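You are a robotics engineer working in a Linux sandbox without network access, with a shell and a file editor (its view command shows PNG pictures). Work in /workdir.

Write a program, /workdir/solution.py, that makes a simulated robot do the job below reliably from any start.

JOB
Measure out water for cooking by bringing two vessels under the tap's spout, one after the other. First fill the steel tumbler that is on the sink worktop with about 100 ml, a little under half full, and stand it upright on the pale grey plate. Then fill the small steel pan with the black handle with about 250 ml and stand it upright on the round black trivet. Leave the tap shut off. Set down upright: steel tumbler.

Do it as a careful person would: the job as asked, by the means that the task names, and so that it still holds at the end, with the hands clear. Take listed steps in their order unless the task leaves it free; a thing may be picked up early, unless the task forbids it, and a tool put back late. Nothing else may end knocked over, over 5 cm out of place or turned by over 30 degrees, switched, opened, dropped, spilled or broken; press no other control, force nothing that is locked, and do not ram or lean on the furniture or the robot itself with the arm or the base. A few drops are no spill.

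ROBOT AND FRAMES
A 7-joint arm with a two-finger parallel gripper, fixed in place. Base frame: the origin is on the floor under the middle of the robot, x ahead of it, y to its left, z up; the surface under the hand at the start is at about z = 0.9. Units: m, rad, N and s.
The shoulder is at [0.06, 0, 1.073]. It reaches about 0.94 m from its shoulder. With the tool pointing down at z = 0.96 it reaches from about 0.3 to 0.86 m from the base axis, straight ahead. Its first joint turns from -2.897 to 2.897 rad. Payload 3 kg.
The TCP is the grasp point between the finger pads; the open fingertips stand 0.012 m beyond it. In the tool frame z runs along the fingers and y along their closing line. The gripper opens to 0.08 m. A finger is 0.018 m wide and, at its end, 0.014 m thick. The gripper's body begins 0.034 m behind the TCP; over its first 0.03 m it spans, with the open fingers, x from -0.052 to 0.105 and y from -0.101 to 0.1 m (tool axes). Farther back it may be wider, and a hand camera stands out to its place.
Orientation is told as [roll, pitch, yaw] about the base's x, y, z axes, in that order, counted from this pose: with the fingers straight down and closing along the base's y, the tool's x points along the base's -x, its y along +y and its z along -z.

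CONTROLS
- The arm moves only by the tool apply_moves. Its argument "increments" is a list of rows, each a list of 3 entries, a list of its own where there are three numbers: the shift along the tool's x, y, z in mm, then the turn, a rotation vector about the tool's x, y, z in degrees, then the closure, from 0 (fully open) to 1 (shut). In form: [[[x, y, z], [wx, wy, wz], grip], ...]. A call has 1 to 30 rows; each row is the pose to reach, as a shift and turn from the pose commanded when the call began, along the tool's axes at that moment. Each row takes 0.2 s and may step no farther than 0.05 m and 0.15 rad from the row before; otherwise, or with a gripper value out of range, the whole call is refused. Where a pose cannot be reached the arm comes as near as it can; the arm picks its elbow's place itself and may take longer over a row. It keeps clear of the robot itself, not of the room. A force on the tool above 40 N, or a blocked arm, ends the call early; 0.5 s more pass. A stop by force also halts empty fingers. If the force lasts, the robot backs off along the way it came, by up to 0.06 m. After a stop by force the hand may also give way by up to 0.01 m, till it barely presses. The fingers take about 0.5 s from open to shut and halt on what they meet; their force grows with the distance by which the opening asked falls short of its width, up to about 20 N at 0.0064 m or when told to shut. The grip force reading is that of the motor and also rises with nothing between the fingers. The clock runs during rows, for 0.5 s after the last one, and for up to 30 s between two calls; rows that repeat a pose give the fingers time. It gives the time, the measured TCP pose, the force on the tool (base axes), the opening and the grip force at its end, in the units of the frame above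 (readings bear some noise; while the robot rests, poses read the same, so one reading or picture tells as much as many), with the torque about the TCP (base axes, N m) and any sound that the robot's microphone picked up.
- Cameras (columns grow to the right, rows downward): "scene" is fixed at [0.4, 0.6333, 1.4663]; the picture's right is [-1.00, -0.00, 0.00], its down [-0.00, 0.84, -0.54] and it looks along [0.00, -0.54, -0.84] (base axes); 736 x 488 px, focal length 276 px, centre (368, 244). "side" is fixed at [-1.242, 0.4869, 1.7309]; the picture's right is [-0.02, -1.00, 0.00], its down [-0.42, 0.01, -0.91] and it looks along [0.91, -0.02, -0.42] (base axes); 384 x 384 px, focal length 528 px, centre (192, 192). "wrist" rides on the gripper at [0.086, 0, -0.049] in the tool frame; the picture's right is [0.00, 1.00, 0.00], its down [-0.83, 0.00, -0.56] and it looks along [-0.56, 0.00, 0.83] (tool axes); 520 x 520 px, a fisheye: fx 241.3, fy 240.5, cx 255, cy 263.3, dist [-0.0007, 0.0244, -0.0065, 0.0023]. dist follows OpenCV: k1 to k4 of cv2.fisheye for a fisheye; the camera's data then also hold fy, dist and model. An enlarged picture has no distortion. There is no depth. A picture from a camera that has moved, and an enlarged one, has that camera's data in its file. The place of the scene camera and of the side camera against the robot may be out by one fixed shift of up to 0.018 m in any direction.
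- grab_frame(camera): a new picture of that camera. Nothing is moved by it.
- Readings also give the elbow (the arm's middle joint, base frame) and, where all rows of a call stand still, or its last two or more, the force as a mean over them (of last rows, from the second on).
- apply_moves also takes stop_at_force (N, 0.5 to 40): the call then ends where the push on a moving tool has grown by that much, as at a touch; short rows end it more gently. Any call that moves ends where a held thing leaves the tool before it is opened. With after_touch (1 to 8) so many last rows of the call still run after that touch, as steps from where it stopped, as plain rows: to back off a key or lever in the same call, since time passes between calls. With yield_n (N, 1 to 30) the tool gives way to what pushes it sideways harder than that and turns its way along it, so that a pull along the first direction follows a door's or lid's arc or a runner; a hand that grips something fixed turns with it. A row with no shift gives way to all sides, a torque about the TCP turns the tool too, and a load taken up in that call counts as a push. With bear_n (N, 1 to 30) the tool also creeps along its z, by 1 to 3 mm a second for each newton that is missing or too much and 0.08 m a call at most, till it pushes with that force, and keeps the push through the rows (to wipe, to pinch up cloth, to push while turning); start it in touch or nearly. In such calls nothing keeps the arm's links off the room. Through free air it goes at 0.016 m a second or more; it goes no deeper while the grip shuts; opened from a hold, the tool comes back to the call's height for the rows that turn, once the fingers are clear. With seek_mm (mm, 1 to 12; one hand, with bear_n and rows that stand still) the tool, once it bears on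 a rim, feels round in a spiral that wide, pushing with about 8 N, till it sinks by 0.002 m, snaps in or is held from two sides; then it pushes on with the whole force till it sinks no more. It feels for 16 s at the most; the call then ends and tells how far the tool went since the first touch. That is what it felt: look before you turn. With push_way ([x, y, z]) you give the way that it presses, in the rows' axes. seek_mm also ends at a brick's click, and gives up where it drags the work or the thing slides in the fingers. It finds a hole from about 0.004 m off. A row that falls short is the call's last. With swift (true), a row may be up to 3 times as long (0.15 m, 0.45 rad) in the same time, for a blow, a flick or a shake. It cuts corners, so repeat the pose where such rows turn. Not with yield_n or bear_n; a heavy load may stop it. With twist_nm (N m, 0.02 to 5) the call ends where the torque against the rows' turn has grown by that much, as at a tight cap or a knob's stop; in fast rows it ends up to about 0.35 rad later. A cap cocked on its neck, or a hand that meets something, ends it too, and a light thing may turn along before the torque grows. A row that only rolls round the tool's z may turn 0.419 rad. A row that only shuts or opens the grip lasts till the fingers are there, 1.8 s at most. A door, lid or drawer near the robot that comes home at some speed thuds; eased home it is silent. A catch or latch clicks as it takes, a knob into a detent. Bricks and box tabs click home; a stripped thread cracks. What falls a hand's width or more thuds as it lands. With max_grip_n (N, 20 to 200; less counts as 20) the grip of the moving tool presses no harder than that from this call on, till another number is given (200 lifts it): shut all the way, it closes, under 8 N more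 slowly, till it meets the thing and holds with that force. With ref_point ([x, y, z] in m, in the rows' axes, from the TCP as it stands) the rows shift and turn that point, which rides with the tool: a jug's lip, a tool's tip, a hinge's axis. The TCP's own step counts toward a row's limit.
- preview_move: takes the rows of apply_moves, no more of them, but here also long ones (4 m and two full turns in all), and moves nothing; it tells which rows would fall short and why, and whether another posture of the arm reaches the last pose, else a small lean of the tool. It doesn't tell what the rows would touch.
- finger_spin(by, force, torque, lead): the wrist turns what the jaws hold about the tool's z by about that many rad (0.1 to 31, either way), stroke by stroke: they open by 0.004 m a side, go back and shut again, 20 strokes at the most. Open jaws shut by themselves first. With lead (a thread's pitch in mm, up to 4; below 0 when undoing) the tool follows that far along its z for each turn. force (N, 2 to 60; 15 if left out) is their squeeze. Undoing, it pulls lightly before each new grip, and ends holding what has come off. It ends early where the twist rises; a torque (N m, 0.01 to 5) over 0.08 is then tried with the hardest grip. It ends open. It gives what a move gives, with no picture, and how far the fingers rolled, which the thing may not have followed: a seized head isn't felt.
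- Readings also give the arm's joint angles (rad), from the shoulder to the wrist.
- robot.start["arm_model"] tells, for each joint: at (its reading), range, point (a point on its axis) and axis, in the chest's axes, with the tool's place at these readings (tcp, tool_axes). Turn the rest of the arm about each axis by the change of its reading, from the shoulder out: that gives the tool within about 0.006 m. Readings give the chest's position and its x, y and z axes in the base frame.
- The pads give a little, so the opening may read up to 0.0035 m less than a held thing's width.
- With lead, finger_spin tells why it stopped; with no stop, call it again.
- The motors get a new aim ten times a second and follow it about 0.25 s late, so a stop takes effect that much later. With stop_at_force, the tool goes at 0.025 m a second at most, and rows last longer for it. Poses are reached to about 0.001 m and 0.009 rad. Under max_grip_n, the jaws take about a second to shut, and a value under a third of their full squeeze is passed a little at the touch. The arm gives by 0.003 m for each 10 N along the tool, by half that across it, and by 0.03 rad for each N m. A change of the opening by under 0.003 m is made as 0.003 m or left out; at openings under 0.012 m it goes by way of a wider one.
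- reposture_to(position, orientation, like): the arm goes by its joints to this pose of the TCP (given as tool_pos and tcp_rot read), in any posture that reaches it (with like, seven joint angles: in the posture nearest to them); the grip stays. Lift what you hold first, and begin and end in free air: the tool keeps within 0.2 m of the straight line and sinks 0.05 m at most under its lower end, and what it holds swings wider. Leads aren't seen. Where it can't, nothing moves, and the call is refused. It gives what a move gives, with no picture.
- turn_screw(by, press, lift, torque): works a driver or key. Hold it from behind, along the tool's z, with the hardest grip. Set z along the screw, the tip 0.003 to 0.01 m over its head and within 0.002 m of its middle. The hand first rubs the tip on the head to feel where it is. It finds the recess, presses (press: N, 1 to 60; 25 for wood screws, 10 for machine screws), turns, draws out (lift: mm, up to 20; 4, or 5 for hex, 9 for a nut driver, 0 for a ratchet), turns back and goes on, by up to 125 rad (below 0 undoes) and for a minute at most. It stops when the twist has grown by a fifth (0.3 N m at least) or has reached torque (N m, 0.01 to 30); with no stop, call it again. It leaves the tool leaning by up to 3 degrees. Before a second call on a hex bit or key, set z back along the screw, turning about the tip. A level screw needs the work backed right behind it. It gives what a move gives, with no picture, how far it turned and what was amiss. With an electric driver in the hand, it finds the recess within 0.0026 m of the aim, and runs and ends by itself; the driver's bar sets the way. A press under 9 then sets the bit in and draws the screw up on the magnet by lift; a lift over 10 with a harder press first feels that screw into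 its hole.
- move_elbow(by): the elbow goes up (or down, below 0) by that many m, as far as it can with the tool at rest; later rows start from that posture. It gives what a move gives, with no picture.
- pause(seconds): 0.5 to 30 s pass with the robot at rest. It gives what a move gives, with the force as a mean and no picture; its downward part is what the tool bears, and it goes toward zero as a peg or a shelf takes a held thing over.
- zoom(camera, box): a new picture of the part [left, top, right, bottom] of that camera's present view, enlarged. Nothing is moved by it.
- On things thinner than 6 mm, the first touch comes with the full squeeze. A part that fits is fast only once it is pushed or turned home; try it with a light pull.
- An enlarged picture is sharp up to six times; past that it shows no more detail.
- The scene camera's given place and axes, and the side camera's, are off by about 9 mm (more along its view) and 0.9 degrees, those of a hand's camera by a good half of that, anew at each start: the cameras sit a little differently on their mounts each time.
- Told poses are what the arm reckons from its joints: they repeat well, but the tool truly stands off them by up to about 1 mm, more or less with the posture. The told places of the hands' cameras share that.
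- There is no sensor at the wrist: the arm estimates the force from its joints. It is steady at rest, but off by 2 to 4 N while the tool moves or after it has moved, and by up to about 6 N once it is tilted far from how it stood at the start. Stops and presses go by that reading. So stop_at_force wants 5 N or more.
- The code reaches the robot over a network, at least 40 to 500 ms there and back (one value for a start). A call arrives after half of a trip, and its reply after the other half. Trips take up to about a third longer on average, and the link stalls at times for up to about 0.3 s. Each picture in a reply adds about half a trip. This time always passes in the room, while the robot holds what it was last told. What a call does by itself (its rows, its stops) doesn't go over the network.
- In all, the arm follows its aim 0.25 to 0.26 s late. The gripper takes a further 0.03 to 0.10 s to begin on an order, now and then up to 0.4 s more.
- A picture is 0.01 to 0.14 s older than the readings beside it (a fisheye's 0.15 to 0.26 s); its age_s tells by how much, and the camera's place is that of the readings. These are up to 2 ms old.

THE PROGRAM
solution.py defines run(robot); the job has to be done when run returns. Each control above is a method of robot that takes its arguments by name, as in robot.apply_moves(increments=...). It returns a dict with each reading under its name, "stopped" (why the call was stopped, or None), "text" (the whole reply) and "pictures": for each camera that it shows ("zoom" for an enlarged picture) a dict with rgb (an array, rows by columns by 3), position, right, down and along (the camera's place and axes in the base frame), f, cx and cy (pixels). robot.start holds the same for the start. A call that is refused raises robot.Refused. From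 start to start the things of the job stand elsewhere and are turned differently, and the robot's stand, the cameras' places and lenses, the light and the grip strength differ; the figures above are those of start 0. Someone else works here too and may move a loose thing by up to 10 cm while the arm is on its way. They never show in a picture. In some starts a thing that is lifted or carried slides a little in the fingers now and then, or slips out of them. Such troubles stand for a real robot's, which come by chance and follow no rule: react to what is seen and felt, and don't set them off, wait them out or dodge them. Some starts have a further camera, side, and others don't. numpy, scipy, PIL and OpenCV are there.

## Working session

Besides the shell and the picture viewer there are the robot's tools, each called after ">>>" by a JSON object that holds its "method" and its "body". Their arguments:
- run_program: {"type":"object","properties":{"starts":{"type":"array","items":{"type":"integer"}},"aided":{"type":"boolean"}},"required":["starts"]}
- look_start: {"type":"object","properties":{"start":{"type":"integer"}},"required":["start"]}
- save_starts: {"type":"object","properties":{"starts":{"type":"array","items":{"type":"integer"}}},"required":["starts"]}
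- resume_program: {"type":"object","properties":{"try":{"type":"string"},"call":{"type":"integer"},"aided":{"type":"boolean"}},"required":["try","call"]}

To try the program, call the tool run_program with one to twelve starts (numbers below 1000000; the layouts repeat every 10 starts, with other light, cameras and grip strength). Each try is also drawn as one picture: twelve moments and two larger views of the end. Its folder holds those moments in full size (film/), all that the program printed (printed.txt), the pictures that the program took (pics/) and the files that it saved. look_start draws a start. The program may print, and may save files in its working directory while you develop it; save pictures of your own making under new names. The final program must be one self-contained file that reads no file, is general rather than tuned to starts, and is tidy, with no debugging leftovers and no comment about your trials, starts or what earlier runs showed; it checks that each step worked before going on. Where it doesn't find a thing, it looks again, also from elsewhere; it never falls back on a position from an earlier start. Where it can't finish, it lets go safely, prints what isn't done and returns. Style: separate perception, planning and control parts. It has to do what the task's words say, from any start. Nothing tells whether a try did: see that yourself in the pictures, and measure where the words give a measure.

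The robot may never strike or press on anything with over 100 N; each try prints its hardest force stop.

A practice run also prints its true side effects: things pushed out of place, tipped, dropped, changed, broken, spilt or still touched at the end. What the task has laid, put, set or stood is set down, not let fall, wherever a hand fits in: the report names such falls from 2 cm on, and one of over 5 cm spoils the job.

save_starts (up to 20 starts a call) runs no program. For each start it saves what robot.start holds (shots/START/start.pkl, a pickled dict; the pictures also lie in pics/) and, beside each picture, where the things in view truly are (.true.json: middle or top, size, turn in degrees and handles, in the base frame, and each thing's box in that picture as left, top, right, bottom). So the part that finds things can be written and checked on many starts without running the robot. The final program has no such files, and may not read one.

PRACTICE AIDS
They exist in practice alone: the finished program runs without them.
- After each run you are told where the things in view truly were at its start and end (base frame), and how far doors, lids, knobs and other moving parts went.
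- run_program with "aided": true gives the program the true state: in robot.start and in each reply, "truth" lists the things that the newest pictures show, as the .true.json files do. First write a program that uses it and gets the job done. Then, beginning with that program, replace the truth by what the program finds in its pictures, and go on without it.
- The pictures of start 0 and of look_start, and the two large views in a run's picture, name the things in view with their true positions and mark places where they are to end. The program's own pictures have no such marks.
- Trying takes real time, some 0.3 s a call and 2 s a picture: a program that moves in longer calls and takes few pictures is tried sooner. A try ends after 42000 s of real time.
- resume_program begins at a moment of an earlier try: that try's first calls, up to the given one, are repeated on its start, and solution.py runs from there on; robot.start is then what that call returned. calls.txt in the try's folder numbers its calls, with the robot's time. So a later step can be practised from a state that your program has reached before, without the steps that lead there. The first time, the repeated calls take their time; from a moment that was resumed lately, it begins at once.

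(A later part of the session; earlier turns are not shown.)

```bash
cd /workdir; cat src/e_control.py src/f_job.py; cat src/spy.py; cat dev/build.sh
```

```text
# ----------------------------------------------------------------- control

class Arm:
    """Moves the tool and keeps the latest readings."""

    ROW_TIME, MOST_ROWS = 0.2, 26

    def __init__(self, robot):
        self.robot = robot
        self.read(robot.start)
        self.pose = np.r_[self.position, robot.start["tcp_rot"][2], 0.0]
        self.closure = float(np.clip(1 - self.opening / 0.08, 0, 1))
        self.aim = self.position, self.axes

    def read(self, reply):
        self.position = np.array(reply["tool_pos"], float)
        self.axes = Rotation.from_euler("xyz", reply["tcp_rot"]).as_matrix() @ TOOL_DOWN
        self.q = np.array(reply["joint angles"], float)
        self.force = np.array(reply["wrist_force"], float)
        self.opening, self.time = reply["grip_width"], reply["time_s"]
        self.lost_hold = "left the tool" in (reply.get("stopped") or "")
        return reply

    def send(self, positions, axes, **how):
        """Run rows through these places of the tool. Tells why they stopped."""
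        origin, basis = self.aim
        shifts = (positions - origin) @ basis * 1000
        turns = Rotation.from_matrix(basis.T @ axes).as_rotvec(degrees=True)
        lead = int(max(length(shifts[0]) / 45, length(turns[0]) / 7.5)) + 1
        shifts, turns = ([*np.linspace(0, rows[0], lead + 1)[1:], *rows[1:]]
                         for rows in (shifts, turns))
        rows = [[s.tolist(), t.tolist(), self.closure] for s, t in zip(shifts, turns)]
        stopped = self.read(self.robot.apply_moves(increments=rows, **how))["stopped"]
        self.aim = (self.position, self.axes) if stopped else (positions[-1], axes[-1])
        return stopped

    def move(self, path, speed=0.2, **how):
        """Go through the poses, easing in and out. Tells whether it got there."""
        path = np.concatenate([[self.pose], np.reshape(path, (-1, 5))])
        path[:, 3] = np.unwrap(path[:, 3])
        steps = np.diff(path, axis=0)
        times = np.maximum(length(steps[:, :3]) / speed, length(steps[:, 3:]) / 0.6)
        times = np.r_[0, np.cumsum(times + 1e-6)]
        calls = int(np.ceil(times[-1] / self.ROW_TIME / (self.MOST_ROWS - 2)))
        for begin in np.arange(calls) * times[-1] / calls:
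            count = int(np.ceil(times[-1] / calls / self.ROW_TIME)) + 2
            ramp = np.minimum(np.minimum(np.arange(count) + 1, count - np.arange(count)), 3)
            when = begin + np.cumsum(ramp) / ramp.sum() * times[-1] / calls
            poses = np.stack([np.interp(when, times, part) for part in path.T], 1)
            stopped = self.send(poses[:, :3], tool_axes(poses), **how)
            misses = (length(poses[:, :3] - self.position)
                      + 0.1 * length(length(tool_axes(poses) - self.axes)))
            self.aim = self.position, self.axes
            if stopped or misses[-1] > 0.012:
                self.pose = np.r_[self.position, poses[misses.argmin(), 3:]]
                return False
            self.pose = poses[-1]
        return True

    def reposture(self, q):
        """Take another posture for the same pose."""
        x, y, z, yaw, lean = self.pose.tolist()
        self.read(self.robot.reposture_to(position=[x, y, z], like=q.tolist(),
                                          orientation=[0.0, -lean, wrap(yaw)]))
        self.aim = self.position, self.axes

    def grip(self, opening):
        """Set the fingers, and tell the opening that they come to."""
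        self.closure = 1 - opening / 0.08
        self.send(self.aim[0][None], self.aim[1][None])
        return self.opening

    def swing(self, hub, axis, angle):
        """Turn the tool's aim slowly about a line."""
        count = int(abs(angle) / 0.025) + 1
        turns = turn(axis, np.linspace(0, angle, count + 1)[1:])
        self.send(hub + turns @ (self.aim[0] - hub), turns @ self.aim[1])

    def relax(self):
        """Aim at where the tool stands, so that it bears on nothing."""
        self.send(self.position[None], self.axes[None])
        self.pose = np.r_[self.position, self.pose[3:]]

    def wait(self, seconds):
        self.read(self.robot.pause(seconds=seconds))

    def picture(self, mount):
        return View(self.robot.grab_frame(camera="wrist")["pictures"]["wrist"], self.axes, mount)

    def enlarge(self, view, point, half=70):
        """A new, enlarged picture of the part of a view round a point."""
        x, y = np.clip(view.project(point)[0], half, len(view.shade) - half).astype(int).tolist()
        reply = self.robot.zoom(camera="wrist", box=[x - half, y - half, x + half, y + half])
        return View(reply["pictures"]["zoom"], self.axes, view.mount)


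# ----------------------------------------------------------------- the job

ORDERS = (TUMBLER, 100, PLATE), (PAN, 250, TRIVET)
THIN_STREAM, SHUT = rad(5.5), rad(-2.0)
TOUCH_FORCE = 7

# Poses in the sink's frame, as (point, yaw, lean), for looking at the worktop.
OVERVIEW = (-0.38, 0.42, 1.2), 0, 0
STREAM_VIEW = (-0.35, 0.15, 1.17), -35, 5
SURVEY = ((-0.36, 0.25, 1.22), 90, 0), OVERVIEW, ((-0.36, 0.28, 1.22), -80, 0), STREAM_VIEW


class Job:
    def __init__(self, robot):
        self.robot = robot
        self.arm, self.scene = Arm(robot), Scene()
        self.planner = Planner(Kinematics(robot.start))
        self.held, self.load, self.hold = None, np.zeros((0, 4)), None
        self.lever, self.tap_shut = 0.0, True
        self.water = {vessel.name: 0.0 for vessel, _, _ in ORDERS}
        self.weighings, self.done = [], set()

    # Moving and looking

    def carried(self):
        """The held vessel where it now is, as a list."""
        if not self.held:
            return []
        place, heading = self.hold
        return [self.held.at(self.arm.position + self.arm.axes @ place, self.arm.pose[3] + heading)]

    def check_hold(self):
        if self.held and (self.arm.lost_hold
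                          or self.arm.opening < 0.6 * HANDLING[self.held.name].widths[0]):
            raise Dropped(f"the {self.held.name} slipped from the fingers")

    def move(self, path, speed, **how):
        arrived = self.arm.move(path, speed, **how)
        self.check_hold()
        return arrived

    def go(self, options, without=()):
        """Go to the first pose of the best option, and return that option.
        The things named may be touched in the rest of it."""
        arm, kinematics = self.arm, self.planner.kinematics
        hand = np.array(HAND_SPHERES + finger_spheres(arm.opening))
        rooms = [Room(self.scene.sink, self.scene.things.values(), names) for names in ((), without)]
        for _ in range(3):
            if abs(arm.q[2]) > 0.2 and not self.held:
                q = kinematics.upright(arm.q, arm.pose)
                centres, radii = kinematics.spheres(np.linspace(arm.q, q, 6), hand)
                if (rooms[0].distances(centres) - radii).min() > 0.025:
                    arm.reposture(q)
            route, option = self.planner.best(arm.q, arm.pose, options, rooms, hand, self.load)
            if self.move(route, 0.15 if self.held else 0.2):
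                return option
        raise Trouble("the arm was held up on its way")

    def view_from(self, point, yaw, lean):
        self.go([[self.scene.sink.pose(point, yaw, lean)]])
        return self.arm.picture(self.scene.mount)

    def look_at(self, name):
        """Take a picture and renew the scene. Tells whether the thing was
        seen (None if its place is out of sight)."""
        view, thing = self.arm.picture(self.scene.mount), self.scene.things[name]
        if thing.wall and view.position[2] < thing.place[2] + thing.height:
            return flanks_shown(thing, view)
        self.scene.follow_all(view, self.carried(), but=name)
        return self.scene.follow(name, view, self.carried())

    def find_sink(self):
        arm, scene = self.arm, self.scene
        views = [View(self.robot.start["pictures"]["wrist"], arm.axes, scene.mount)]
        for swing in (-40, 80, None):
            scene.sink = spot_sink(views)
            if scene.sink:
                return
            if swing:
                arm.move(arm.pose + [0, 0, 0, rad(swing), 0])
                views.append(arm.picture(scene.mount))
        raise Trouble("the sink was not found")

    def survey(self):
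        """Measure the sink and the camera's seat, and find all the things."""
        scene = self.scene
        scene.things = {"unseen": Thing("unseen", 0.45, 0.23).at(scene.sink.out((-0.2, 0.7, TOP)))}
        for _ in range(2):
            views = [self.view_from(*spec) for spec in SURVEY]
            sink = measure_sink(scene.sink, views, scene.mount)
            if sink:
                break
            scene.mount[:] = 0
            scene.sink = spot_sink(views) or scene.sink
        else:
            raise Trouble("the sink's outline was not made out")
        scene.sink, scene.things = sink, {}
        for shape in (MIXER, BOTTLE):
            scene.locate(shape, views)
        self.find([shape for shape in (PLATE, TRIVET, PAN, TUMBLER) if not scene.locate(shape, views)])

    def find(self, shapes):
        """Look all over the worktop for things, from several places."""
        for shift in ((-0.02, 0.06, 0), (0.03, 0.14, 0.02)):
            if shapes:
                views = [self.view_from(np.add(point, shift), *angles) for point, *angles in SURVEY[:3]]
                shapes = [shape for shape in shapes if not self.scene.locate(shape, views)]
        if shapes:
            raise Trouble("not found standing on the worktop: " + ", ".join(s.name for s in shapes))

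    def approach(self, name, ways):
        """Follow one of the ways to a thing, with a look at it after each
        step, and start anew where it has moved. Returns the way's last pose,
        which is still to be gone to."""
        blind, doubted = [], False
        for _ in range(6):
            options = ways(self.scene.things[name])
            fresh = [way for way in options if all(abs(wrap(way[0][3] - yaw)) > 0.6 for yaw in blind)]
            way = self.go(fresh or options, without=(name,))
            for step in range(1, len(way)):
                last = step == len(way) - 1
                seen = (last and doubted) or self.look_at(name)
                renewed = min(ways(self.scene.things[name]), key=lambda w: pose_gap(w[-1], way[-1]))
                shifted_off = pose_gap(renewed[-1], way[-1]) > 0.01
                if shifted_off or seen is False or (seen is None and step == 1):
                    break
                if last:
                    return renewed[-1]
                way[step:] = renewed[step:]
                if not self.move(way[step], 0.05, stop_at_force=TOUCH_FORCE):
                    break
            print('   approach broke', name, step, seen, shifted_off)  # DEV
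            doubted = last and not shifted_off
            self.move(way[step - 1::-1], 0.08)
            if step == 1 and not seen:
                blind.append(way[0][3])
                if not self.held:
                    self.find([self.scene.things[name]])
        raise Trouble(f"the hand did not get to the {name}")

    # The tap

    def lever_bearing(self):
        u, _, z = self.scene.sink.into(self.arm.position) - LEVER_HUB
        return np.arctan2(-u, z)

    def turn_lever(self, goal):
        """Take the lever, turn it to an angle or to its stop, and let go."""
        arm, sink = self.arm, self.scene.sink
        arm.grip(0.04)
        hover, grip = self.go(lever_grips(sink, self.lever), without=("lever", "hub"))
        if arm.move(grip, 0.05, stop_at_force=10) and 0.008 < arm.grip(0.0) < 0.016:
            arm.relax()
            zero, asked = self.lever_bearing() - self.lever, self.lever
            for _ in range(6):
                miss = goal - self.lever
                at_stop = goal < 0 and self.lever < 0
                if at_stop or abs(miss) < rad(0.4) or abs(asked + miss - self.lever) > rad(12):
                    break
                arm.swing(sink.out(LEVER_HUB), -sink.axes[:, 1], miss)
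                asked, self.lever = asked + miss, self.lever_bearing() - zero
                print('   lever asked %.1f is %.1f' % (np.degrees(asked), np.degrees(self.lever)))  # DEV
            self.lever = max(self.lever, 0.0)
            arm.relax()
        arm.grip(0.04)
        arm.move(hover, 0.1)

    def water_runs(self):
        view = self.view_from(*STREAM_VIEW)
        middle = self.scene.sink.out(OUTLET - 0.15 * UP)
        return stream_shown(self.arm.enlarge(view, middle), self.scene.sink)

    def open_tap(self):
        self.tap_shut = False
        for more in rad([0, 1.5, 3]):
            self.turn_lever(THIN_STREAM + more)
            if self.water_runs():
                return
        raise Trouble("no water came from the tap")

    def shut_tap(self):
        for _ in range(3):
            self.turn_lever(SHUT)
            if self.lever < rad(0.5) and not self.water_runs():
                self.tap_shut = True
                return
            self.lever = max(self.lever, rad(2))
        raise Trouble("the tap did not shut")

    # The vessels

    def pick(self, name):
        arm, how = self.arm, HANDLING[name]
        for _ in range(3):
            arm.grip(how.opening)
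            grip = self.approach(name, vessel_grips)
            vessel = self.scene.things[name]
            if (arm.move(grip, 0.05, stop_at_force=TOUCH_FORCE)
                    and how.widths[0] < arm.grip(0.0) < how.widths[1]):
                self.held, self.load = self.scene.things.pop(name), load_spheres(vessel, grip)
                self.hold = (vessel.place - grip[:3]) @ tool_axes(grip), -rad(how.yaw)
                self.move(shifted(grip, 0.035 * UP), 0.05)
                return
            arm.grip(how.opening)
            arm.move(lead_in(vessel, arm.pose)[::-1], 0.08)
        raise Trouble(f"the fingers got no hold of the {name}")

    def fill(self, amount):
        """Hold the vessel in the stream for as long as its gain in weight
        says that it takes."""
        arm, name, readings = self.arm, self.held.name, []
        beside, under = self.go(fill_poses(self.held, self.scene.sink), without=("stream",))
        if not self.move(under, 0.15):
            raise Trouble(f"the {name} did not get under the spout")
        began, before = arm.time - 0.55, self.water[name]
        while True:
            arm.wait(0.5)
            self.check_hold()
            readings.append((arm.time, *arm.force))
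            if len(readings) < 2:
                continue
            flow = flow_rate(self.weighings + [readings])
            if flow < 2 and arm.time - began > 10:
                self.move(beside, 0.15)
                raise Trouble(f"no water runs into the {name}")
            self.water[name] = before + flow * (arm.time - began)
            cycle = np.median(np.diff(readings, axis=0)[:, 0])
            left = (amount - self.water[name]) / max(flow, 2) - (cycle - 0.35)
            if left < cycle and (len(readings) > 4 or self.weighings):
                break
        time.sleep(max(left, 0))
        self.move(beside, 0.15)
        self.weighings.append(readings)
        self.water[name] = before + flow * (arm.time - 0.55 - began)
        print('   flow %.2f own %.2f in stream %.2f' % (flow, flow_rate([readings]), arm.time - 0.55 - began))  # DEV
        print(f"{name}: {self.water[name]:.0f} ml")

    def set_down(self, pose):
        """Lower the vessel till it bears, and let go. Tells whether it bore
        at the height that was expected."""
        bears = not self.move(shifted(pose, -0.012 * UP), 0.02, stop_at_force=TOUCH_FORCE)
        if not bears or self.arm.position[2] - pose[2] > 0.022:
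            self.move(shifted(pose, 0.04 * UP), 0.05)
            return False
        vessel = self.carried()[0]
        foot = pose[2] - HANDLING[vessel.name].point[2]
        self.let_go()
        self.scene.things[vessel.name] = vessel.at((*vessel.place[:2], foot), vessel.frame.heading)
        return True

    def let_go(self):
        """Open the fingers and, unless the spout is over them, draw them up."""
        arm, vessel = self.arm, self.held
        self.held, self.load = None, np.zeros((0, 4))
        arm.grip(HANDLING[vessel.name].opening)
        if self.scene.sink.into(arm.position)[1] > 0.17:
            arm.move(lead_in(vessel, arm.pose)[::-1], 0.08)

    def stand(self, support):
        for _ in range(3):
            if self.set_down(self.approach(support, lambda thing: stand_poses(self.held, thing))):
                return
        raise Trouble(f"the {self.held.name} did not come to stand on the {support}")

    def serve(self, vessel, amount, support):
        """Fill a vessel, unless it is filled, and stand it on its support."""
        name = vessel.name
        for _ in range(4):
            try:
                self.pick(name)
                if self.water[name] < 0.92 * amount:
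                    self.fill(amount)
                self.stand(support.name)
            except Dropped as trouble:
                print(trouble)
                self.let_go()
            if name not in self.scene.things or not self.look_at(name):
                self.find([vessel])
            if self.water[name] > 0 and self.scene.stands_on(name, support.name):
                self.done.add(name)
                return
        raise Trouble(f"the {name} does not stand on the {support.name}")

    # The whole

    def check_all(self):
        """Look at the finished work, and put right what is not in its place."""
        for vessel, amount, support in ORDERS:
            view = self.view_from(*OVERVIEW)
            self.find([shape for shape in (support, vessel)
                       if self.scene.follow(shape.name, view) is False])
            if not self.scene.stands_on(vessel.name, support.name):
                self.done.discard(vessel.name)
                self.serve(vessel, amount, support)

    def do(self):
        self.find_sink()
        self.survey()
        self.open_tap()
        for order in ORDERS:
            self.serve(*order)
        self.shut_tap()
        self.check_all()

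    def put_back(self):
        """Stand the held vessel where it was taken from."""
        if self.held:
            spot = Thing("spot", 0, 0).at(self.held.place)
            way = self.go([way[1:] for way in stand_poses(self.held, spot)])
            self.set_down(way[-1])

    def give_up(self):
        """Leave things safe, as far as that can be done."""
        for step in (self.put_back, self.shut_tap):
            try:
                if self.held or not self.tap_shut:
                    step()
            except (Trouble, self.robot.Refused) as trouble:
                print(trouble)
        for vessel, amount, support in ORDERS:
            if vessel.name not in self.done:
                print(f"Not done: {amount} ml in the {vessel.name}, stood on the {support.name}")
        if not self.tap_shut:
            print("Not done: the tap is not shut")


def run(robot):
    robot = Spy(robot)  # DEV
    job = Job(robot)
    try:
        job.do()
        print("Done: both vessels are filled and stand in their places, and the tap is shut")
    except (Trouble, robot.Refused) as trouble:
        print("Stopped:", trouble)
        job.give_up()

import pickle, time as _time, builtins
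_log = open('log.txt', 'w')


def print(*a, **k):
    builtins.print(*a, file=_log, flush=True)
    if not str(a[0]).startswith(' '): builtins.print(*a)


SPY_NAMES = set('survey find open_tap shut_tap turn_lever water_runs pick approach fill stand set_down let_go serve check_all give_up go'.split())


class Spy:
    """Development wrapper: logs calls and saves pictures."""
    def __init__(self, robot):
        self.robot, self.start, self.Refused = robot, robot.start, robot.Refused
        self.truth, self.n, self.t0, self.tag = {}, 0, _time.time(), ''
        self.note('start', robot.start, {})

    def note(self, name, o, kw):
        extra = {k: v for k, v in kw.items() if k != 'increments'}
        if 'tool_pos' not in o:
            print('  #%d %s (%.0fs) %s %s' % (self.n, name, _time.time() - self.t0, extra, self.tag))
            o = dict({k: v for k, v in self.last.items() if k not in ('pictures', 'truth', 'text')}, **o)
        else:
            self.last = o
            print('  #%d %s t %.1f (%.0fs) p %s r %s F %s T %s w %s %s q %s %s %s' % (
            self.n, name[:5], o['time_s'], _time.time() - self.t0, o['tool_pos'], o['tcp_rot'], o['wrist_force'], o['ft_torque'], o['grip_width'],
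            o['finger_force'], np.round(o['joint angles'], 2).tolist(), extra or '', o.get('stopped') or ''), self.tag)
        for line in o['text'].split('\n'):
            if any(w in line for w in ('sound', 'hear', 'short', 'thud', 'micro')): print('      TEXT', line)
        for t in o.get('truth') or []:
            old = self.truth.get(t['name'])
            self.truth[t['name']] = t
            if old and (np.abs(np.subtract(old['centre'], t['centre'])).max() > 0.0025 or abs(old.get('now', 0) - t.get('now', 0)) > 0.05 or abs(old.get('tilt', 0) - t.get('tilt', 0)) > 1):
                from scipy.spatial.transform import Rotation as R
                axes = R.from_euler('xyz', o['tcp_rot']).as_matrix() @ TOOL_DOWN
                print('      TRUE', t['name'], t['centre'], 'tilt', t.get('tilt'), 'yaw', t.get('yaw'), 'now', t.get('now'), 'in tool', np.round((np.array(t['centre']) - o['tool_pos']) @ axes, 3))
        if o.get('pictures'):
            pickle.dump(dict(o, tag=self.tag, known=dict(self.truth)), open('p%03d.pkl' % self.n, 'wb'))
        self.n += 1

    def __getattr__(self, name):
        def call(**kw):
            import traceback
            self.tag = '/'.join(f.name for f in traceback.extract_stack()[:-1] if f.name in SPY_NAMES)
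            o = getattr(self.robot, name)(**kw)
            self.note(name, o, kw)
            return o
        return call

#!/bin/bash
# build.sh dev|final [extra files]
cd /workdir/src
if [ "$1" = final ]; then cat a_head.py b_shapes.py c_see.py d_plan.py e_control.py f_job.py | grep -v '# DEV$' > ../solution.py
else shift; cat a_head.py b_shapes.py c_see.py d_plan.py e_control.py spy.py f_job.py "$@" > ../solution.py; fi
python3 -m py_compile ../solution.py && wc -l ../solution.py
```

```bash
cd /workdir; cut -c1-330 runs/018_start27/log.txt | sed -n '1,50p;195,250p'
```

```text
  #0 start t 0.0 (0s) p [0.4298, 0.2847, 1.2715] r [0.0, 0.0, 0.002] F [0.0, 0.0, 0.0] T [0.0, 0.0, 0.0] w 0.0801 0.0 q [0.61, -0.27, 0.04, 1.85, 0.01, 1.56, 0.65]   
   spot_sink 0.32 0.70 0.74
   plan cost 10.2 clear 0.078 at [22, 2, 36] swivel 0.44 end -0.44 [0.429 0.011 1.22 ] [90.  0.] [ 0.64 -0.68 -0.44  2.25 -0.27  1.52 -1.27] top 1.273
  #1 apply t 6.2 (7s) p [0.4283, 0.0112, 1.2201] r [-0.003, 0.002, 1.576] F [-0.6, 0.4, 0.7] T [-0.23, -0.05, 0.19] w 0.0801 0.1 q [0.64, -0.68, -0.43, 2.26, -0.27, 1.52, -1.27]   survey/go
  #2 grab_frame (8s) {'camera': 'wrist'} survey
  #3 repos t 8.3 (10s) p [0.4291, 0.0108, 1.22] r [0.0, 0.005, 1.578] F [-1.0, -0.7, 0.0] T [-0.13, -0.4, 0.23] w 0.0801 0.0 q [0.02, -0.6, 0.01, 2.26, 0.0, 1.48, -1.55] {'position': [0.4287316109678868, 0.010768122953844383, 1.22], 'like': [0.029361951811722502, -0.59677929677541, -7.931401230325633e-05, 2.261358544805418, -8.5
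   plan cost 10.4 clear 0.055 at [23, 1, 0] swivel 0.44 end 0.44 [0.408 0.181 1.2  ] [0. 0.] [-0.1  -0.6   0.44  2.25  0.25  1.45  0.23] top 1.247
  #4 apply t 12.7 (14s) p [0.4074, 0.181, 1.2011] r [0.005, -0.002, 0.005] F [-1.7, 0.0, -0.2] T [-0.08, -0.27, 0.38] w 0.0801 0.1 q [-0.1, -0.6, 0.44, 2.26, 0.25, 1.44, 0.23]   survey/go
  #5 grab_frame (15s) {'camera': 'wrist'} survey
  #6 repos t 14.6 (16s) p [0.4077, 0.1807, 1.1995] r [0.002, -0.003, 0.005] F [-0.5, -0.2, -0.7] T [-0.1, -0.45, 0.18] w 0.0801 0.2 q [0.46, -0.53, 0.02, 2.26, 0.01, 1.4, 0.47] {'position': [0.40768069803132634, 0.18064119046172605, 1.2], 'like': [0.4794599659828789, -0.5300551957279414, 2.074134510937719e-05, 2.262619051934784,
   plan cost 3.7 clear 0.065 at [0, 2, 36] swivel 0.06 end 0.03 [0.429 0.041 1.22 ] [-80.   0.] [ 0.07 -0.59  0.03  2.26  0.02  1.48  1.48] top 1.238
  #7 apply t 18.6 (20s) p [0.4284, 0.0403, 1.2207] r [-0.005, 0.0, -1.387] F [-2.2, -0.2, 0.2] T [-0.07, -0.64, 0.08] w 0.0801 0.1 q [0.05, -0.59, 0.04, 2.25, 0.02, 1.48, 1.47]   survey/go
  #8 grab_frame (21s) {'camera': 'wrist'} survey
   plan cost 4.3 clear 0.075 at [23, 2, 39] swivel 0.26 end -0.26 [ 0.439 -0.089  1.17 ] [-35.   5.] [ 0.11 -0.61 -0.26  2.4  -0.2   1.27  0.55] top 1.230
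  #9 apply t 22.0 (25s) p [0.4397, -0.0892, 1.1701] r [0.0, -0.09, -0.607] F [-1.8, -1.5, -1.8] T [-0.03, -0.22, 0.35] w 0.0801 0.1 q [0.11, -0.61, -0.26, 2.4, -0.2, 1.27, 0.55]   survey/go
  #10 grab_frame (25s) {'camera': 'wrist'} survey
   measure_sink 0.65 [ 1.   3.3  0.1  1.9 -5.1  5.3]
   red mixer 0.9215231
   locate mixer [([0.675, 0.608, 0.9], 0.92)]
   red bottle 0.8223141
   locate bottle [([0.786, 0.161, 0.9], 0.82)]
   locate plate [([0.578, 0.341, 0.9], 0.94)]
   locate trivet [([0.337, 0.376, 0.9], 0.85)]
   locate pan [([0.416, 0.083, 0.9], 0.86), ([0.52, 0.313, 0.905], 0.3), ([0.361, 0.451, 0.918], 0.23)]
   locate steel tumbler [([0.695, 0.106, 0.9], 0.89)]
  #11 apply t 27.6 (34s) p [0.4399, -0.0892, 1.1701] r [0.0, -0.087, -0.609] F [-2.0, -1.4, -1.8] T [-0.03, -0.23, 0.35] w 0.0399 0.1 q [0.11, -0.61, -0.26, 2.4, -0.2, 1.27, 0.55]   open_tap/turn_lever
  #12 repos t 28.9 (35s) p [0.4393, -0.0891, 1.1697] r [0.0, -0.087, -0.609] F [-0.8, -0.9, -0.9] T [-0.06, -0.17, 0.23] w 0.0399 0.1 q [-0.22, -0.59, -0.0, 2.4, -0.04, 1.25, 0.4] {'position': [0.43934982879233986, -0.08916812397504761, 1.17], 'like': [-0.2156567260052745, -0.5906383450292713, -5.748866317173529e-06, 2.404486207
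   plan cost 45.4 clear 0.019 at [26, 1, 39] swivel 0.47 end -0.12 [ 0.789 -0.304  1.038] [35. 75.] [-0.49  0.69 -0.12  1.44  1.6   1.17 -2.07] top 1.150
  #13 apply t 35.0 (40s) p [0.7426, -0.3361, 1.0545] r [-0.016, -1.308, 0.635] F [2.1, 0.2, -1.7] T [-0.13, -0.19, 0.3] w 0.0399 0.1 q [-0.58, 0.61, -0.12, 1.52, 1.54, 1.24, -2.09]   open_tap/turn_lever/go
  #14 apply t 38.2 (43s) p [0.7898, -0.3032, 1.0374] r [0.007, -1.316, 0.604] F [1.0, 2.1, 0.1] T [-0.23, 0.18, 0.11] w 0.0399 0.0 q [-0.52, 0.7, -0.08, 1.44, 1.58, 1.15, -2.07] {'stop_at_force': 10}  open_tap/turn_lever
  #15 apply t 39.2 (44s) p [0.7888, -0.3023, 1.0374] r [0.091, -1.309, 0.524] F [-5.4, 4.4, 0.8] T [0.15, 0.34, 0.1] w 0.0116 34.4 q [-0.52, 0.69, -0.08, 1.44, 1.58, 1.16, -2.05]   open_tap/turn_lever
      TRUE tap lever [0.788, -0.298, 0.972] tilt None yaw None now 0.1 in tool [0.063 0.002 0.019]
  #16 apply t 40.0 (45s) p [0.7888, -0.3023, 1.0374] r [0.129, -1.304, 0.485] F [1.9, 3.4, -0.9] T [0.26, 0.15, 0.11] w 0.0116 34.9 q [-0.52, 0.69, -0.09, 1.44, 1.57, 1.16, -2.03]   open_tap/turn_lever
  #17 apply t 41.4 (48s) p [0.7811, -0.3022, 1.0371] r [-0.085, -1.382, 0.697] F [2.9, 5.8, -0.6] T [0.25, 0.28, 0.02] w 0.0116 34.7 q [-0.55, 0.68, -0.06, 1.48, 1.64, 1.19, -2.15]   open_tap/turn_lever
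      TRUE tap lever [0.786, -0.298, 0.972] tilt None yaw None now 5.2 in tool [0.063 0.002 0.018]
   lever asked 5.5 is 5.2
  #18 apply t 42.2 (53s) p [0.7811, -0.3022, 1.0371] r [-0.037, -1.379, 0.647] F [1.3, 5.1, 0.1] T [-0.04, 0.1, -0.02] w 0.0114 34.8 q [-0.55, 0.68, -0.06, 1.48, 1.64, 1.19, -2.14]   open_tap/turn_lever
  #19 apply t 43.2 (57s) p [0.7808, -0.3027, 1.0373] r [-0.083, -1.375, 0.693] F [1.2, 3.4, -1.4] T [-0.14, -0.15, -0.02] w 0.0405 0.0 q [-0.55, 0.68, -0.06, 1.48, 1.64, 1.18, -2.15]   open_tap/turn_lever
  #20 apply t 44.8 (62s) p [0.7414, -0.3369, 1.0537] r [0.0, -1.309, 0.611] F [2.1, 2.1, -1.8] T [-0.07, -0.02, 0.18] w 0.0405 0.1 q [-0.59, 0.61, -0.11, 1.53, 1.54, 1.23, -2.09]   open_tap/turn_lever
   plan cost 27.5 clear 0.023 at [0, 0, 11] swivel 0.36 end 0.12 [ 0.439 -0.089  1.17 ] [-35.   5.] [-0.37 -0.6   0.12  2.41  0.04  1.25  0.33] top 1.213
  #21 apply t 50.0 (69s) p [0.4392, -0.0896, 1.1714] r [-0.002, -0.079, -0.609] F [0.1, 0.4, -2.4] T [-0.07, -0.17, 0.19] w 0.0405 0.0 q [-0.37, -0.59, 0.12, 2.4, 0.04, 1.26, 0.33]   open_tap/water_runs/go
  #22 grab_frame (70s) {'camera': 'wrist'} open_tap/water_runs
  #23 zoom (71s) {'camera': 'wrist', 'box': [165, 241, 305, 381]} open_tap/water_runs
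   stream 0.5653846153846154
  #24 apply t 51.3 (72s) p [0.4393, -0.0896, 1.1715] r [-0.002, -0.079, -0.609] F [0.2, 0.6, -2.3] T [-0.09, -0.14, 0.2] w 0.0801 0.0 q [-0.37, -0.59, 0.12, 2.39, 0.04, 1.26, 0.33]   serve/pick
   plan cost 149.6 clear 0.005 at [29, 1, 25] swivel 0.18 end 0.17 [0.692 0.104 0.975] [29. 25.] [ 0.    0.26  0.17  2.14  0.3   0.35 -0.61] top 1.167
  #25 apply t 55.5 (78s) p [0.6705, 0.0921, 1.0846] r [-0.002, -0.435, 0.501] F [-1.6, -1.0, -1.2] T [-0.05, -0.3, 0.13] w 0.0801 0.1 q [-0.02, 0.03, 0.15, 2.13, 0.27, 0.59, -0.56]   serve/pick/approach/go
  #26 grab_frame (79s) {'camera': 'wrist'} serve/pick/approach
   follow plate [0.577  0.3411 0.9   ] -0.7 0.92
   follow pan [0.4155 0.0832 0.9   ] 184.7 None
  #113 apply t 211.1 (667s) p [0.4227, 0.2663, 0.9675] r [-0.002, 0.035, -0.916] F [-1.2, -0.6, 2.2] T [0.0, -0.38, 0.08] w 0.0563 0.1 q [0.5, -0.14, 0.13, 2.52, 0.08, 0.76, 1.48]   serve/stand/set_down/let_go
  #114 apply t 213.9 (682s) p [0.4217, 0.2672, 1.107] r [0.002, 0.028, -0.916] F [-1.6, 1.5, 0.5] T [-0.24, -0.47, 0.05] w 0.0563 0.0 q [0.48, -0.33, 0.13, 2.32, 0.08, 1.14, 1.49]   serve/stand/set_down/let_go
  #115 grab_frame (684s) {'camera': 'wrist'} serve
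   follow plate [0.5784 0.3412 0.9   ] 1.3 0.99
   follow trivet [0.3365 0.3776 0.9   ] 0.9 0.88
   follow steel tumbler [0.5803 0.3394 0.905 ] 90.8 0.88
   follow pan [0.3386 0.374  0.918 ] -231.7 0.92
  #116 apply t 215.1 (689s) p [0.4217, 0.2672, 1.1068] r [0.002, 0.028, -0.925] F [-1.4, 0.3, 0.7] T [-0.15, -0.48, 0.09] w 0.0401 0.0 q [0.48, -0.33, 0.13, 2.32, 0.08, 1.14, 1.5]   shut_tap/turn_lever
   plan cost 167.2 clear 0.012 at [23, 0, 11] swivel 1.44 end -1.44 [ 0.781 -0.304  1.038] [40. 65.] [ 1.73 -1.68 -1.44  1.42 -0.83  0.88 -0.99] top 1.155
  #117 apply t 219.4 (712s) p [0.3166, -0.2018, 1.1468] r [-0.001, -0.333, -0.199] F [-2.6, 0.4, -3.2] T [-0.22, -0.43, 0.31] w 0.0401 0.0 q [0.32, -1.37, -0.72, 2.68, -0.79, 1.4, 0.22]   shut_tap/turn_lever/go
  #118 apply t 223.0 (731s) p [0.74, -0.3404, 1.0637] r [-0.007, -1.134, 0.708] F [-1.2, 3.8, 0.0] T [-0.41, 0.02, -0.18] w 0.0401 0.1 q [1.61, -1.49, -1.55, 1.49, -0.55, 0.86, -1.12]   shut_tap/turn_lever/go
  #119 apply t 226.2 (747s) p [0.7814, -0.3038, 1.0384] r [-0.007, -1.136, 0.707] F [2.3, 2.7, 0.8] T [-0.53, 0.14, 0.14] w 0.0401 0.1 q [1.72, -1.47, -1.62, 1.44, -0.5, 0.76, -1.14] {'stop_at_force': 10}  shut_tap/turn_lever
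  #120 apply t 227.2 (752s) p [0.7812, -0.303, 1.0385] r [-0.003, -1.136, 0.697] F [-0.8, 4.3, 0.9] T [-0.38, -0.06, 0.15] w 0.0114 35.0 q [1.72, -1.47, -1.63, 1.45, -0.5, 0.75, -1.13]   shut_tap/turn_lever
      TRUE tap lever [0.786, -0.298, 0.972] tilt None yaw None now 4.6 in tool [0.057 0.001 0.034]
  #121 apply t 228.0 (756s) p [0.7812, -0.303, 1.0385] r [-0.003, -1.136, 0.697] F [0.1, 2.5, 0.4] T [-0.37, -0.06, 0.07] w 0.0114 35.0 q [1.72, -1.47, -1.63, 1.46, -0.5, 0.75, -1.13]   shut_tap/turn_lever
  #122 apply t 229.8 (763s) p [0.7881, -0.3027, 1.0391] r [0.124, -1.047, 0.586] F [-13.5, 6.6, 0.3] T [-0.91, -0.75, 0.16] w 0.0116 35.2 q [1.78, -1.41, -1.66, 1.36, -0.49, 0.84, -1.06]   shut_tap/turn_lever
      TRUE tap lever [0.788, -0.298, 0.972] tilt None yaw None now -0.0 in tool [ 0.057 -0.     0.036]
   lever asked -2.0 is 0.6
  #123 apply t 230.8 (766s) p [0.7884, -0.3025, 1.0392] r [0.169, -1.007, 0.545] F [-27.1, 9.5, -0.5] T [-0.86, -0.68, -0.03] w 0.0121 34.7 q [1.79, -1.39, -1.68, 1.34, -0.49, 0.87, -1.02]   shut_tap/turn_lever
   lever asked -4.6 is 0.4
  #124 apply t 231.9 (768s) p [0.789, -0.3022, 1.0393] r [0.157, -0.981, 0.555] F [-6.5, 4.1, 0.6] T [-0.76, -0.85, 0.08] w 0.0121 35.4 q [1.8, -1.37, -1.69, 1.33, -0.5, 0.88, -1.01]  stopped in row 2: the force on the tool passed its limit at 42 N (the readings are from after the stop); the commanded pose is now the measured on
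   lever asked -7.0 is 0.0
  #125 apply t 232.9 (770s) p [0.7892, -0.3021, 1.0393] r [0.193, -0.958, 0.525] F [-19.5, 7.7, -0.8] T [-0.77, -0.9, -0.13] w 0.0124 34.3 q [1.82, -1.36, -1.7, 1.31, -0.49, 0.92, -0.99]   shut_tap/turn_lever
   lever asked -9.0 is -0.1
  #126 apply t 233.7 (770s) p [0.7892, -0.3021, 1.0393] r [0.196, -0.958, 0.524] F [-6.1, 4.6, -0.2] T [-0.72, -0.78, -0.1] w 0.0124 35.6 q [1.81, -1.36, -1.7, 1.31, -0.49, 0.91, -0.99]   shut_tap/turn_lever
  #127 apply t 235.1 (772s) p [0.7892, -0.3021, 1.0393] r [0.201, -0.958, 0.518] F [0.4, 2.9, -0.4] T [-0.41, 0.0, -0.06] w 0.0401 0.0 q [1.81, -1.36, -1.7, 1.31, -0.49, 0.92, -0.99]   shut_tap/turn_lever
  #128 apply t 237.1 (773s) p [0.7414, -0.3396, 1.0619] r [0.059, -1.129, 0.644] F [1.9, 3.0, 0.3] T [-0.23, 0.11, 0.06] w 0.0401 0.0 q [1.61, -1.44, -1.59, 1.48, -0.47, 0.85, -1.13]   shut_tap/turn_lever
   plan cost 63.8 clear 0.023 at [0, 1, 29] swivel 1.56 end -0.28 [ 0.439 -0.089  1.17 ] [-35.   5.] [ 0.14 -0.62 -0.28  2.4  -0.22  1.27  0.57] top 1.198
  #129 apply t 242.8 (778s) p [0.438, -0.0891, 1.169] r [0.005, -0.089, -0.611] F [-1.1, -0.8, 0.8] T [0.01, -0.08, 0.2] w 0.0401 0.1 q [0.16, -0.63, -0.3, 2.41, -0.22, 1.27, 0.57]   shut_tap/water_runs/go
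  #130 grab_frame (779s) {'camera': 'wrist'} shut_tap/water_runs
  #131 zoom (780s) {'camera': 'wrist', 'box': [165, 240, 305, 380]} shut_tap/water_runs
   stream 0.0
  #132 repos t 244.6 (781s) p [0.4392, -0.0889, 1.1703] r [0.004, -0.089, -0.613] F [-3.1, 2.1, 0.8] T [-0.36, -0.38, 0.04] w 0.0401 0.1 q [-0.22, -0.59, 0.0, 2.41, -0.03, 1.24, 0.4] {'position': [0.4388397710666167, -0.08918404435468327, 1.17], 'like': [-0.21579986827522396, -0.5921581289709618, -7.950027862572923e-06, 2.405553
   plan cost 2.6 clear 0.052 at [0, 1, 1] swivel 0.28 end 0.28 [0.408 0.181 1.2  ] [0. 0.] [ 0.12 -0.55  0.28  2.26  0.15  1.42  0.34] top 1.200
  #133 apply t 247.8 (785s) p [0.4074, 0.181, 1.1994] r [-0.006, 0.002, 0.005] F [-3.0, 0.3, 1.0] T [-0.08, -0.35, 0.14] w 0.0401 0.1 q [0.13, -0.55, 0.28, 2.26, 0.14, 1.42, 0.34]   check_all/go
  #134 grab_frame (786s) {'camera': 'wrist'} check_all
   follow plate [0.5784 0.3408 0.9   ] 1.0 1.0
   follow steel tumbler [0.58   0.3395 0.905 ] 90.7 0.84
  #135 repos t 249.4 (787s) p [0.4087, 0.1806, 1.1998] r [0.002, -0.003, 0.004] F [-1.4, 0.7, 0.0] T [-0.13, -0.13, 0.17] w 0.0401 0.1 q [0.46, -0.53, 0.01, 2.26, 0.01, 1.4, 0.47] {'position': [0.408455899759796, 0.18077302698150258, 1.2], 'like': [0.47886775458226594, -0.5277060101954782, 4.143520374711209e-06, 2.26079805353514
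   plan cost 0.0 clear 0.130 at [7, 1, 3] swivel 0.02 end 0.02 [0.408 0.181 1.2  ] [0. 0.] [ 0.46 -0.53  0.02  2.26  0.01  1.41  0.47] top 1.200
  #136 apply t 251.2 (789s) p [0.4086, 0.1807, 1.2] r [-0.005, 0.0, 0.003] F [-2.1, 1.3, 0.2] T [-0.12, -0.24, 0.15] w 0.0401 0.0 q [0.46, -0.52, 0.02, 2.26, 0.0, 1.41, 0.47]   check_all/go
  #137 grab_frame (790s) {'camera': 'wrist'} check_all
   follow trivet [0.3363 0.3776 0.9   ] 1.1 0.84
   follow pan [0.3385 0.3739 0.918 ] -231.6 0.78
Done: both vessels are filled and stand in their places, and the tap is shut
```

```bash
cd /workdir; cut -c1-330 runs/018_start20/log.txt | grep -v "pause" | grep -n -i "lever\|flow\|stream" ; ls runs/018_start27 | head -50
```

```text
26:  #11 apply t 29.3 (36s) p [0.3995, 0.2865, 1.1707] r [-0.002, -0.091, 0.18] F [-0.7, 0.7, 0.8] T [-0.13, -0.45, 0.14] w 0.0401 0.0 q [1.0, -0.43, -0.24, 2.26, -0.16, 1.23, 0.65]   open_tap/turn_lever
29:  #13 apply t 36.6 (43s) p [0.7979, 0.3234, 1.0577] r [0.005, -1.225, 1.389] F [-1.5, -0.4, 0.8] T [-0.33, -0.33, -0.29] w 0.0401 0.0 q [0.26, 0.7, -0.02, 1.36, 1.44, 1.06, -1.94]   open_tap/turn_lever/go
30:  #14 apply t 39.8 (45s) p [0.8073, 0.3801, 1.0373] r [0.009, -1.223, 1.394] F [-0.1, 1.0, 3.1] T [-0.39, -0.15, -0.05] w 0.0401 0.1 q [0.32, 0.82, 0.01, 1.21, 1.43, 0.99, -1.89] {'stop_at_force': 10}  open_tap/turn_lever
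31:  #15 apply t 40.8 (47s) p [0.8071, 0.3802, 1.0373] r [0.035, -1.224, 1.37] F [-0.6, 1.5, 3.1] T [-0.32, 0.11, -0.07] w 0.012 20.0 q [0.32, 0.82, 0.01, 1.2, 1.43, 0.99, -1.88]   open_tap/turn_lever
32:  #16 apply t 41.7 (48s) p [0.8071, 0.3802, 1.0373] r [0.059, -1.224, 1.346] F [0.0, 1.2, 3.1] T [-0.28, 0.11, -0.06] w 0.0118 19.4 q [0.32, 0.82, 0.01, 1.2, 1.43, 1.0, -1.87]   open_tap/turn_lever
33:  #17 apply t 43.1 (51s) p [0.802, 0.3752, 1.037] r [-0.124, -1.295, 1.523] F [2.6, 2.9, 0.3] T [-0.11, 0.34, -0.24] w 0.012 20.7 q [0.28, 0.8, 0.05, 1.26, 1.51, 1.0, -2.02]   open_tap/turn_lever
34:      TRUE tap lever [0.802, 0.381, 0.972] tilt None yaw None now 4.7 in tool [0.061 0.003 0.023]
35:   lever asked 5.5 is 4.8
36:  #18 apply t 44.0 (55s) p [0.801, 0.3742, 1.0368] r [-0.15, -1.309, 1.55] F [2.0, 2.0, 0.9] T [-0.08, 0.38, -0.16] w 0.012 20.2 q [0.27, 0.79, 0.06, 1.27, 1.52, 1.0, -2.04]   open_tap/turn_lever
37:      TRUE tap lever [0.802, 0.381, 0.972] tilt None yaw None now 5.7 in tool [0.061 0.003 0.023]
38:   lever asked 6.2 is 5.8
39:  #19 apply t 44.8 (59s) p [0.801, 0.3742, 1.0368] r [-0.117, -1.311, 1.52] F [0.6, 1.7, 1.4] T [-0.24, 0.39, -0.04] w 0.0118 20.6 q [0.27, 0.8, 0.06, 1.27, 1.52, 1.01, -2.03]   open_tap/turn_lever
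40:  #20 apply t 45.9 (64s) p [0.801, 0.3742, 1.0368] r [-0.149, -1.305, 1.55] F [0.5, 1.5, 1.4] T [-0.3, 0.1, -0.08] w 0.0396 0.0 q [0.27, 0.79, 0.05, 1.27, 1.52, 1.0, -2.04]   open_tap/turn_lever
41:  #21 apply t 47.5 (72s) p [0.7984, 0.3238, 1.0589] r [-0.003, -1.218, 1.403] F [-2.1, 0.4, 2.0] T [-0.36, 0.1, -0.34] w 0.0396 0.1 q [0.24, 0.7, 0.0, 1.35, 1.42, 1.05, -1.93]   open_tap/turn_lever
46:   stream 0.48846153846153845
75:   flow 8.06 own 8.06 in stream 13.00
117:   flow 7.79 own 7.72 in stream 32.40
156:  #108 apply t 199.8 (704s) p [0.199, 0.5029, 1.106] r [0.002, 0.023, -0.136] F [-0.8, -0.2, -1.6] T [-0.04, -0.02, 0.05] w 0.0396 0.0 q [1.09, -0.1, 0.2, 2.1, 0.05, 1.15, 1.4]   shut_tap/turn_lever
159:  #110 apply t 206.0 (714s) p [0.5579, 0.1816, 1.0255] r [0.004, 0.04, 1.047] F [-0.6, 0.5, -0.2] T [-0.02, -0.24, 0.05] w 0.0396 0.0 q [0.8, 0.01, -0.44, 2.17, -0.02, 0.99, -0.68]   shut_tap/turn_lever/go
160:  #111 apply t 209.6 (722s) p [0.7857, 0.3173, 1.0484] r [-0.042, -1.398, 1.358] F [-1.8, 0.6, 0.3] T [-0.21, -0.17, -0.34] w 0.0396 0.1 q [0.35, 0.65, -0.15, 1.51, 1.77, 1.12, -2.15]   shut_tap/turn_lever/go
161:  #112 apply t 213.6 (733s) p [0.802, 0.3738, 1.0371] r [0.03, -1.391, 1.286] F [-1.9, -0.6, 1.9] T [-0.53, -0.34, -0.21] w 0.0396 0.1 q [0.42, 0.78, -0.15, 1.34, 1.79, 1.05, -2.08] {'stop_at_force': 10}  shut_tap/turn_lever
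162:  #113 apply t 214.6 (737s) p [0.8015, 0.3743, 1.0371] r [0.035, -1.391, 1.283] F [-4.3, 0.9, 2.0] T [-0.52, -0.27, -0.24] w 0.0115 20.0 q [0.42, 0.78, -0.15, 1.34, 1.79, 1.05, -2.08]   shut_tap/turn_lever
163:      TRUE tap lever [0.802, 0.381, 0.972] tilt None yaw None now 5.4 in tool [0.063 0.001 0.018]
164:  #114 apply t 215.5 (742s) p [0.8015, 0.3743, 1.0371] r [0.035, -1.391, 1.283] F [-2.5, 0.7, 1.7] T [-0.47, -0.31, -0.18] w 0.0115 20.1 q [0.42, 0.77, -0.15, 1.34, 1.79, 1.05, -2.08]   shut_tap/turn_lever
165:  #115 apply t 217.3 (748s) p [0.8073, 0.3801, 1.0374] r [0.222, -1.274, 1.1] F [-12.3, -6.9, 0.6] T [-0.34, -0.77, 0.02] w 0.0115 20.1 q [0.46, 0.8, -0.19, 1.27, 1.67, 1.01, -1.9]   shut_tap/turn_lever
166:      TRUE tap lever [0.803, 0.382, 0.972] tilt None yaw None now -0.0 in tool [0.063 0.    0.019]
167:   lever asked -2.0 is 0.3
168:  #116 apply t 218.3 (750s) p [0.8074, 0.3804, 1.0374] r [0.255, -1.234, 1.065] F [-23.5, -12.6, 1.2] T [-0.32, -0.86, -0.07] w 0.0118 20.3 q [0.47, 0.8, -0.2, 1.26, 1.64, 1.0, -1.84]   shut_tap/turn_lever
169:   lever asked -4.3 is 0.1
170:  #117 apply t 219.4 (751s) p [0.8081, 0.3834, 1.0374] r [0.295, -1.197, 1.035] F [-26.4, -10.7, 1.6] T [-0.31, -0.6, -0.33] w 0.012 19.4 q [0.48, 0.82, -0.22, 1.23, 1.6, 1.01, -1.78]   shut_tap/turn_lever
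171:   lever asked -6.3 is -1.7
172:  #118 apply t 220.2 (752s) p [0.8081, 0.3834, 1.0374] r [0.284, -1.199, 1.042] F [-2.5, 0.1, 0.5] T [-0.31, -0.49, -0.29] w 0.012 19.9 q [0.48, 0.81, -0.22, 1.24, 1.6, 1.0, -1.79]   shut_tap/turn_lever
173:  #119 apply t 221.3 (753s) p [0.8083, 0.3833, 1.0376] r [0.298, -1.199, 1.028] F [-1.8, 0.1, 0.3] T [-0.31, -0.36, -0.33] w 0.0398 0.1 q [0.48, 0.81, -0.22, 1.24, 1.6, 1.0, -1.78]   shut_tap/turn_lever
174:  #120 apply t 223.3 (754s) p [0.7865, 0.3161, 1.0479] r [0.009, -1.4, 1.3] F [-1.1, 2.6, 0.6] T [-0.31, 0.09, -0.21] w 0.0398 0.1 q [0.34, 0.65, -0.14, 1.51, 1.77, 1.12, -2.14]   shut_tap/turn_lever
179:   stream 0.0
calls.txt
film
film.png
log.txt
p000.pkl
p002.pkl
p005.pkl
p008.pkl
p010.pkl
p022.pkl
p023.pkl
p026.pkl
p028.pkl
p031.pkl
p033.pkl
p035.pkl
p054.pkl
p056.pkl
p060.pkl
p063.pkl
p065.pkl
p105.pkl
p109.pkl
p111.pkl
p115.pkl
p130.pkl
p131.pkl
p134.pkl
p137.pkl
pics
printed.txt
solution.py
```

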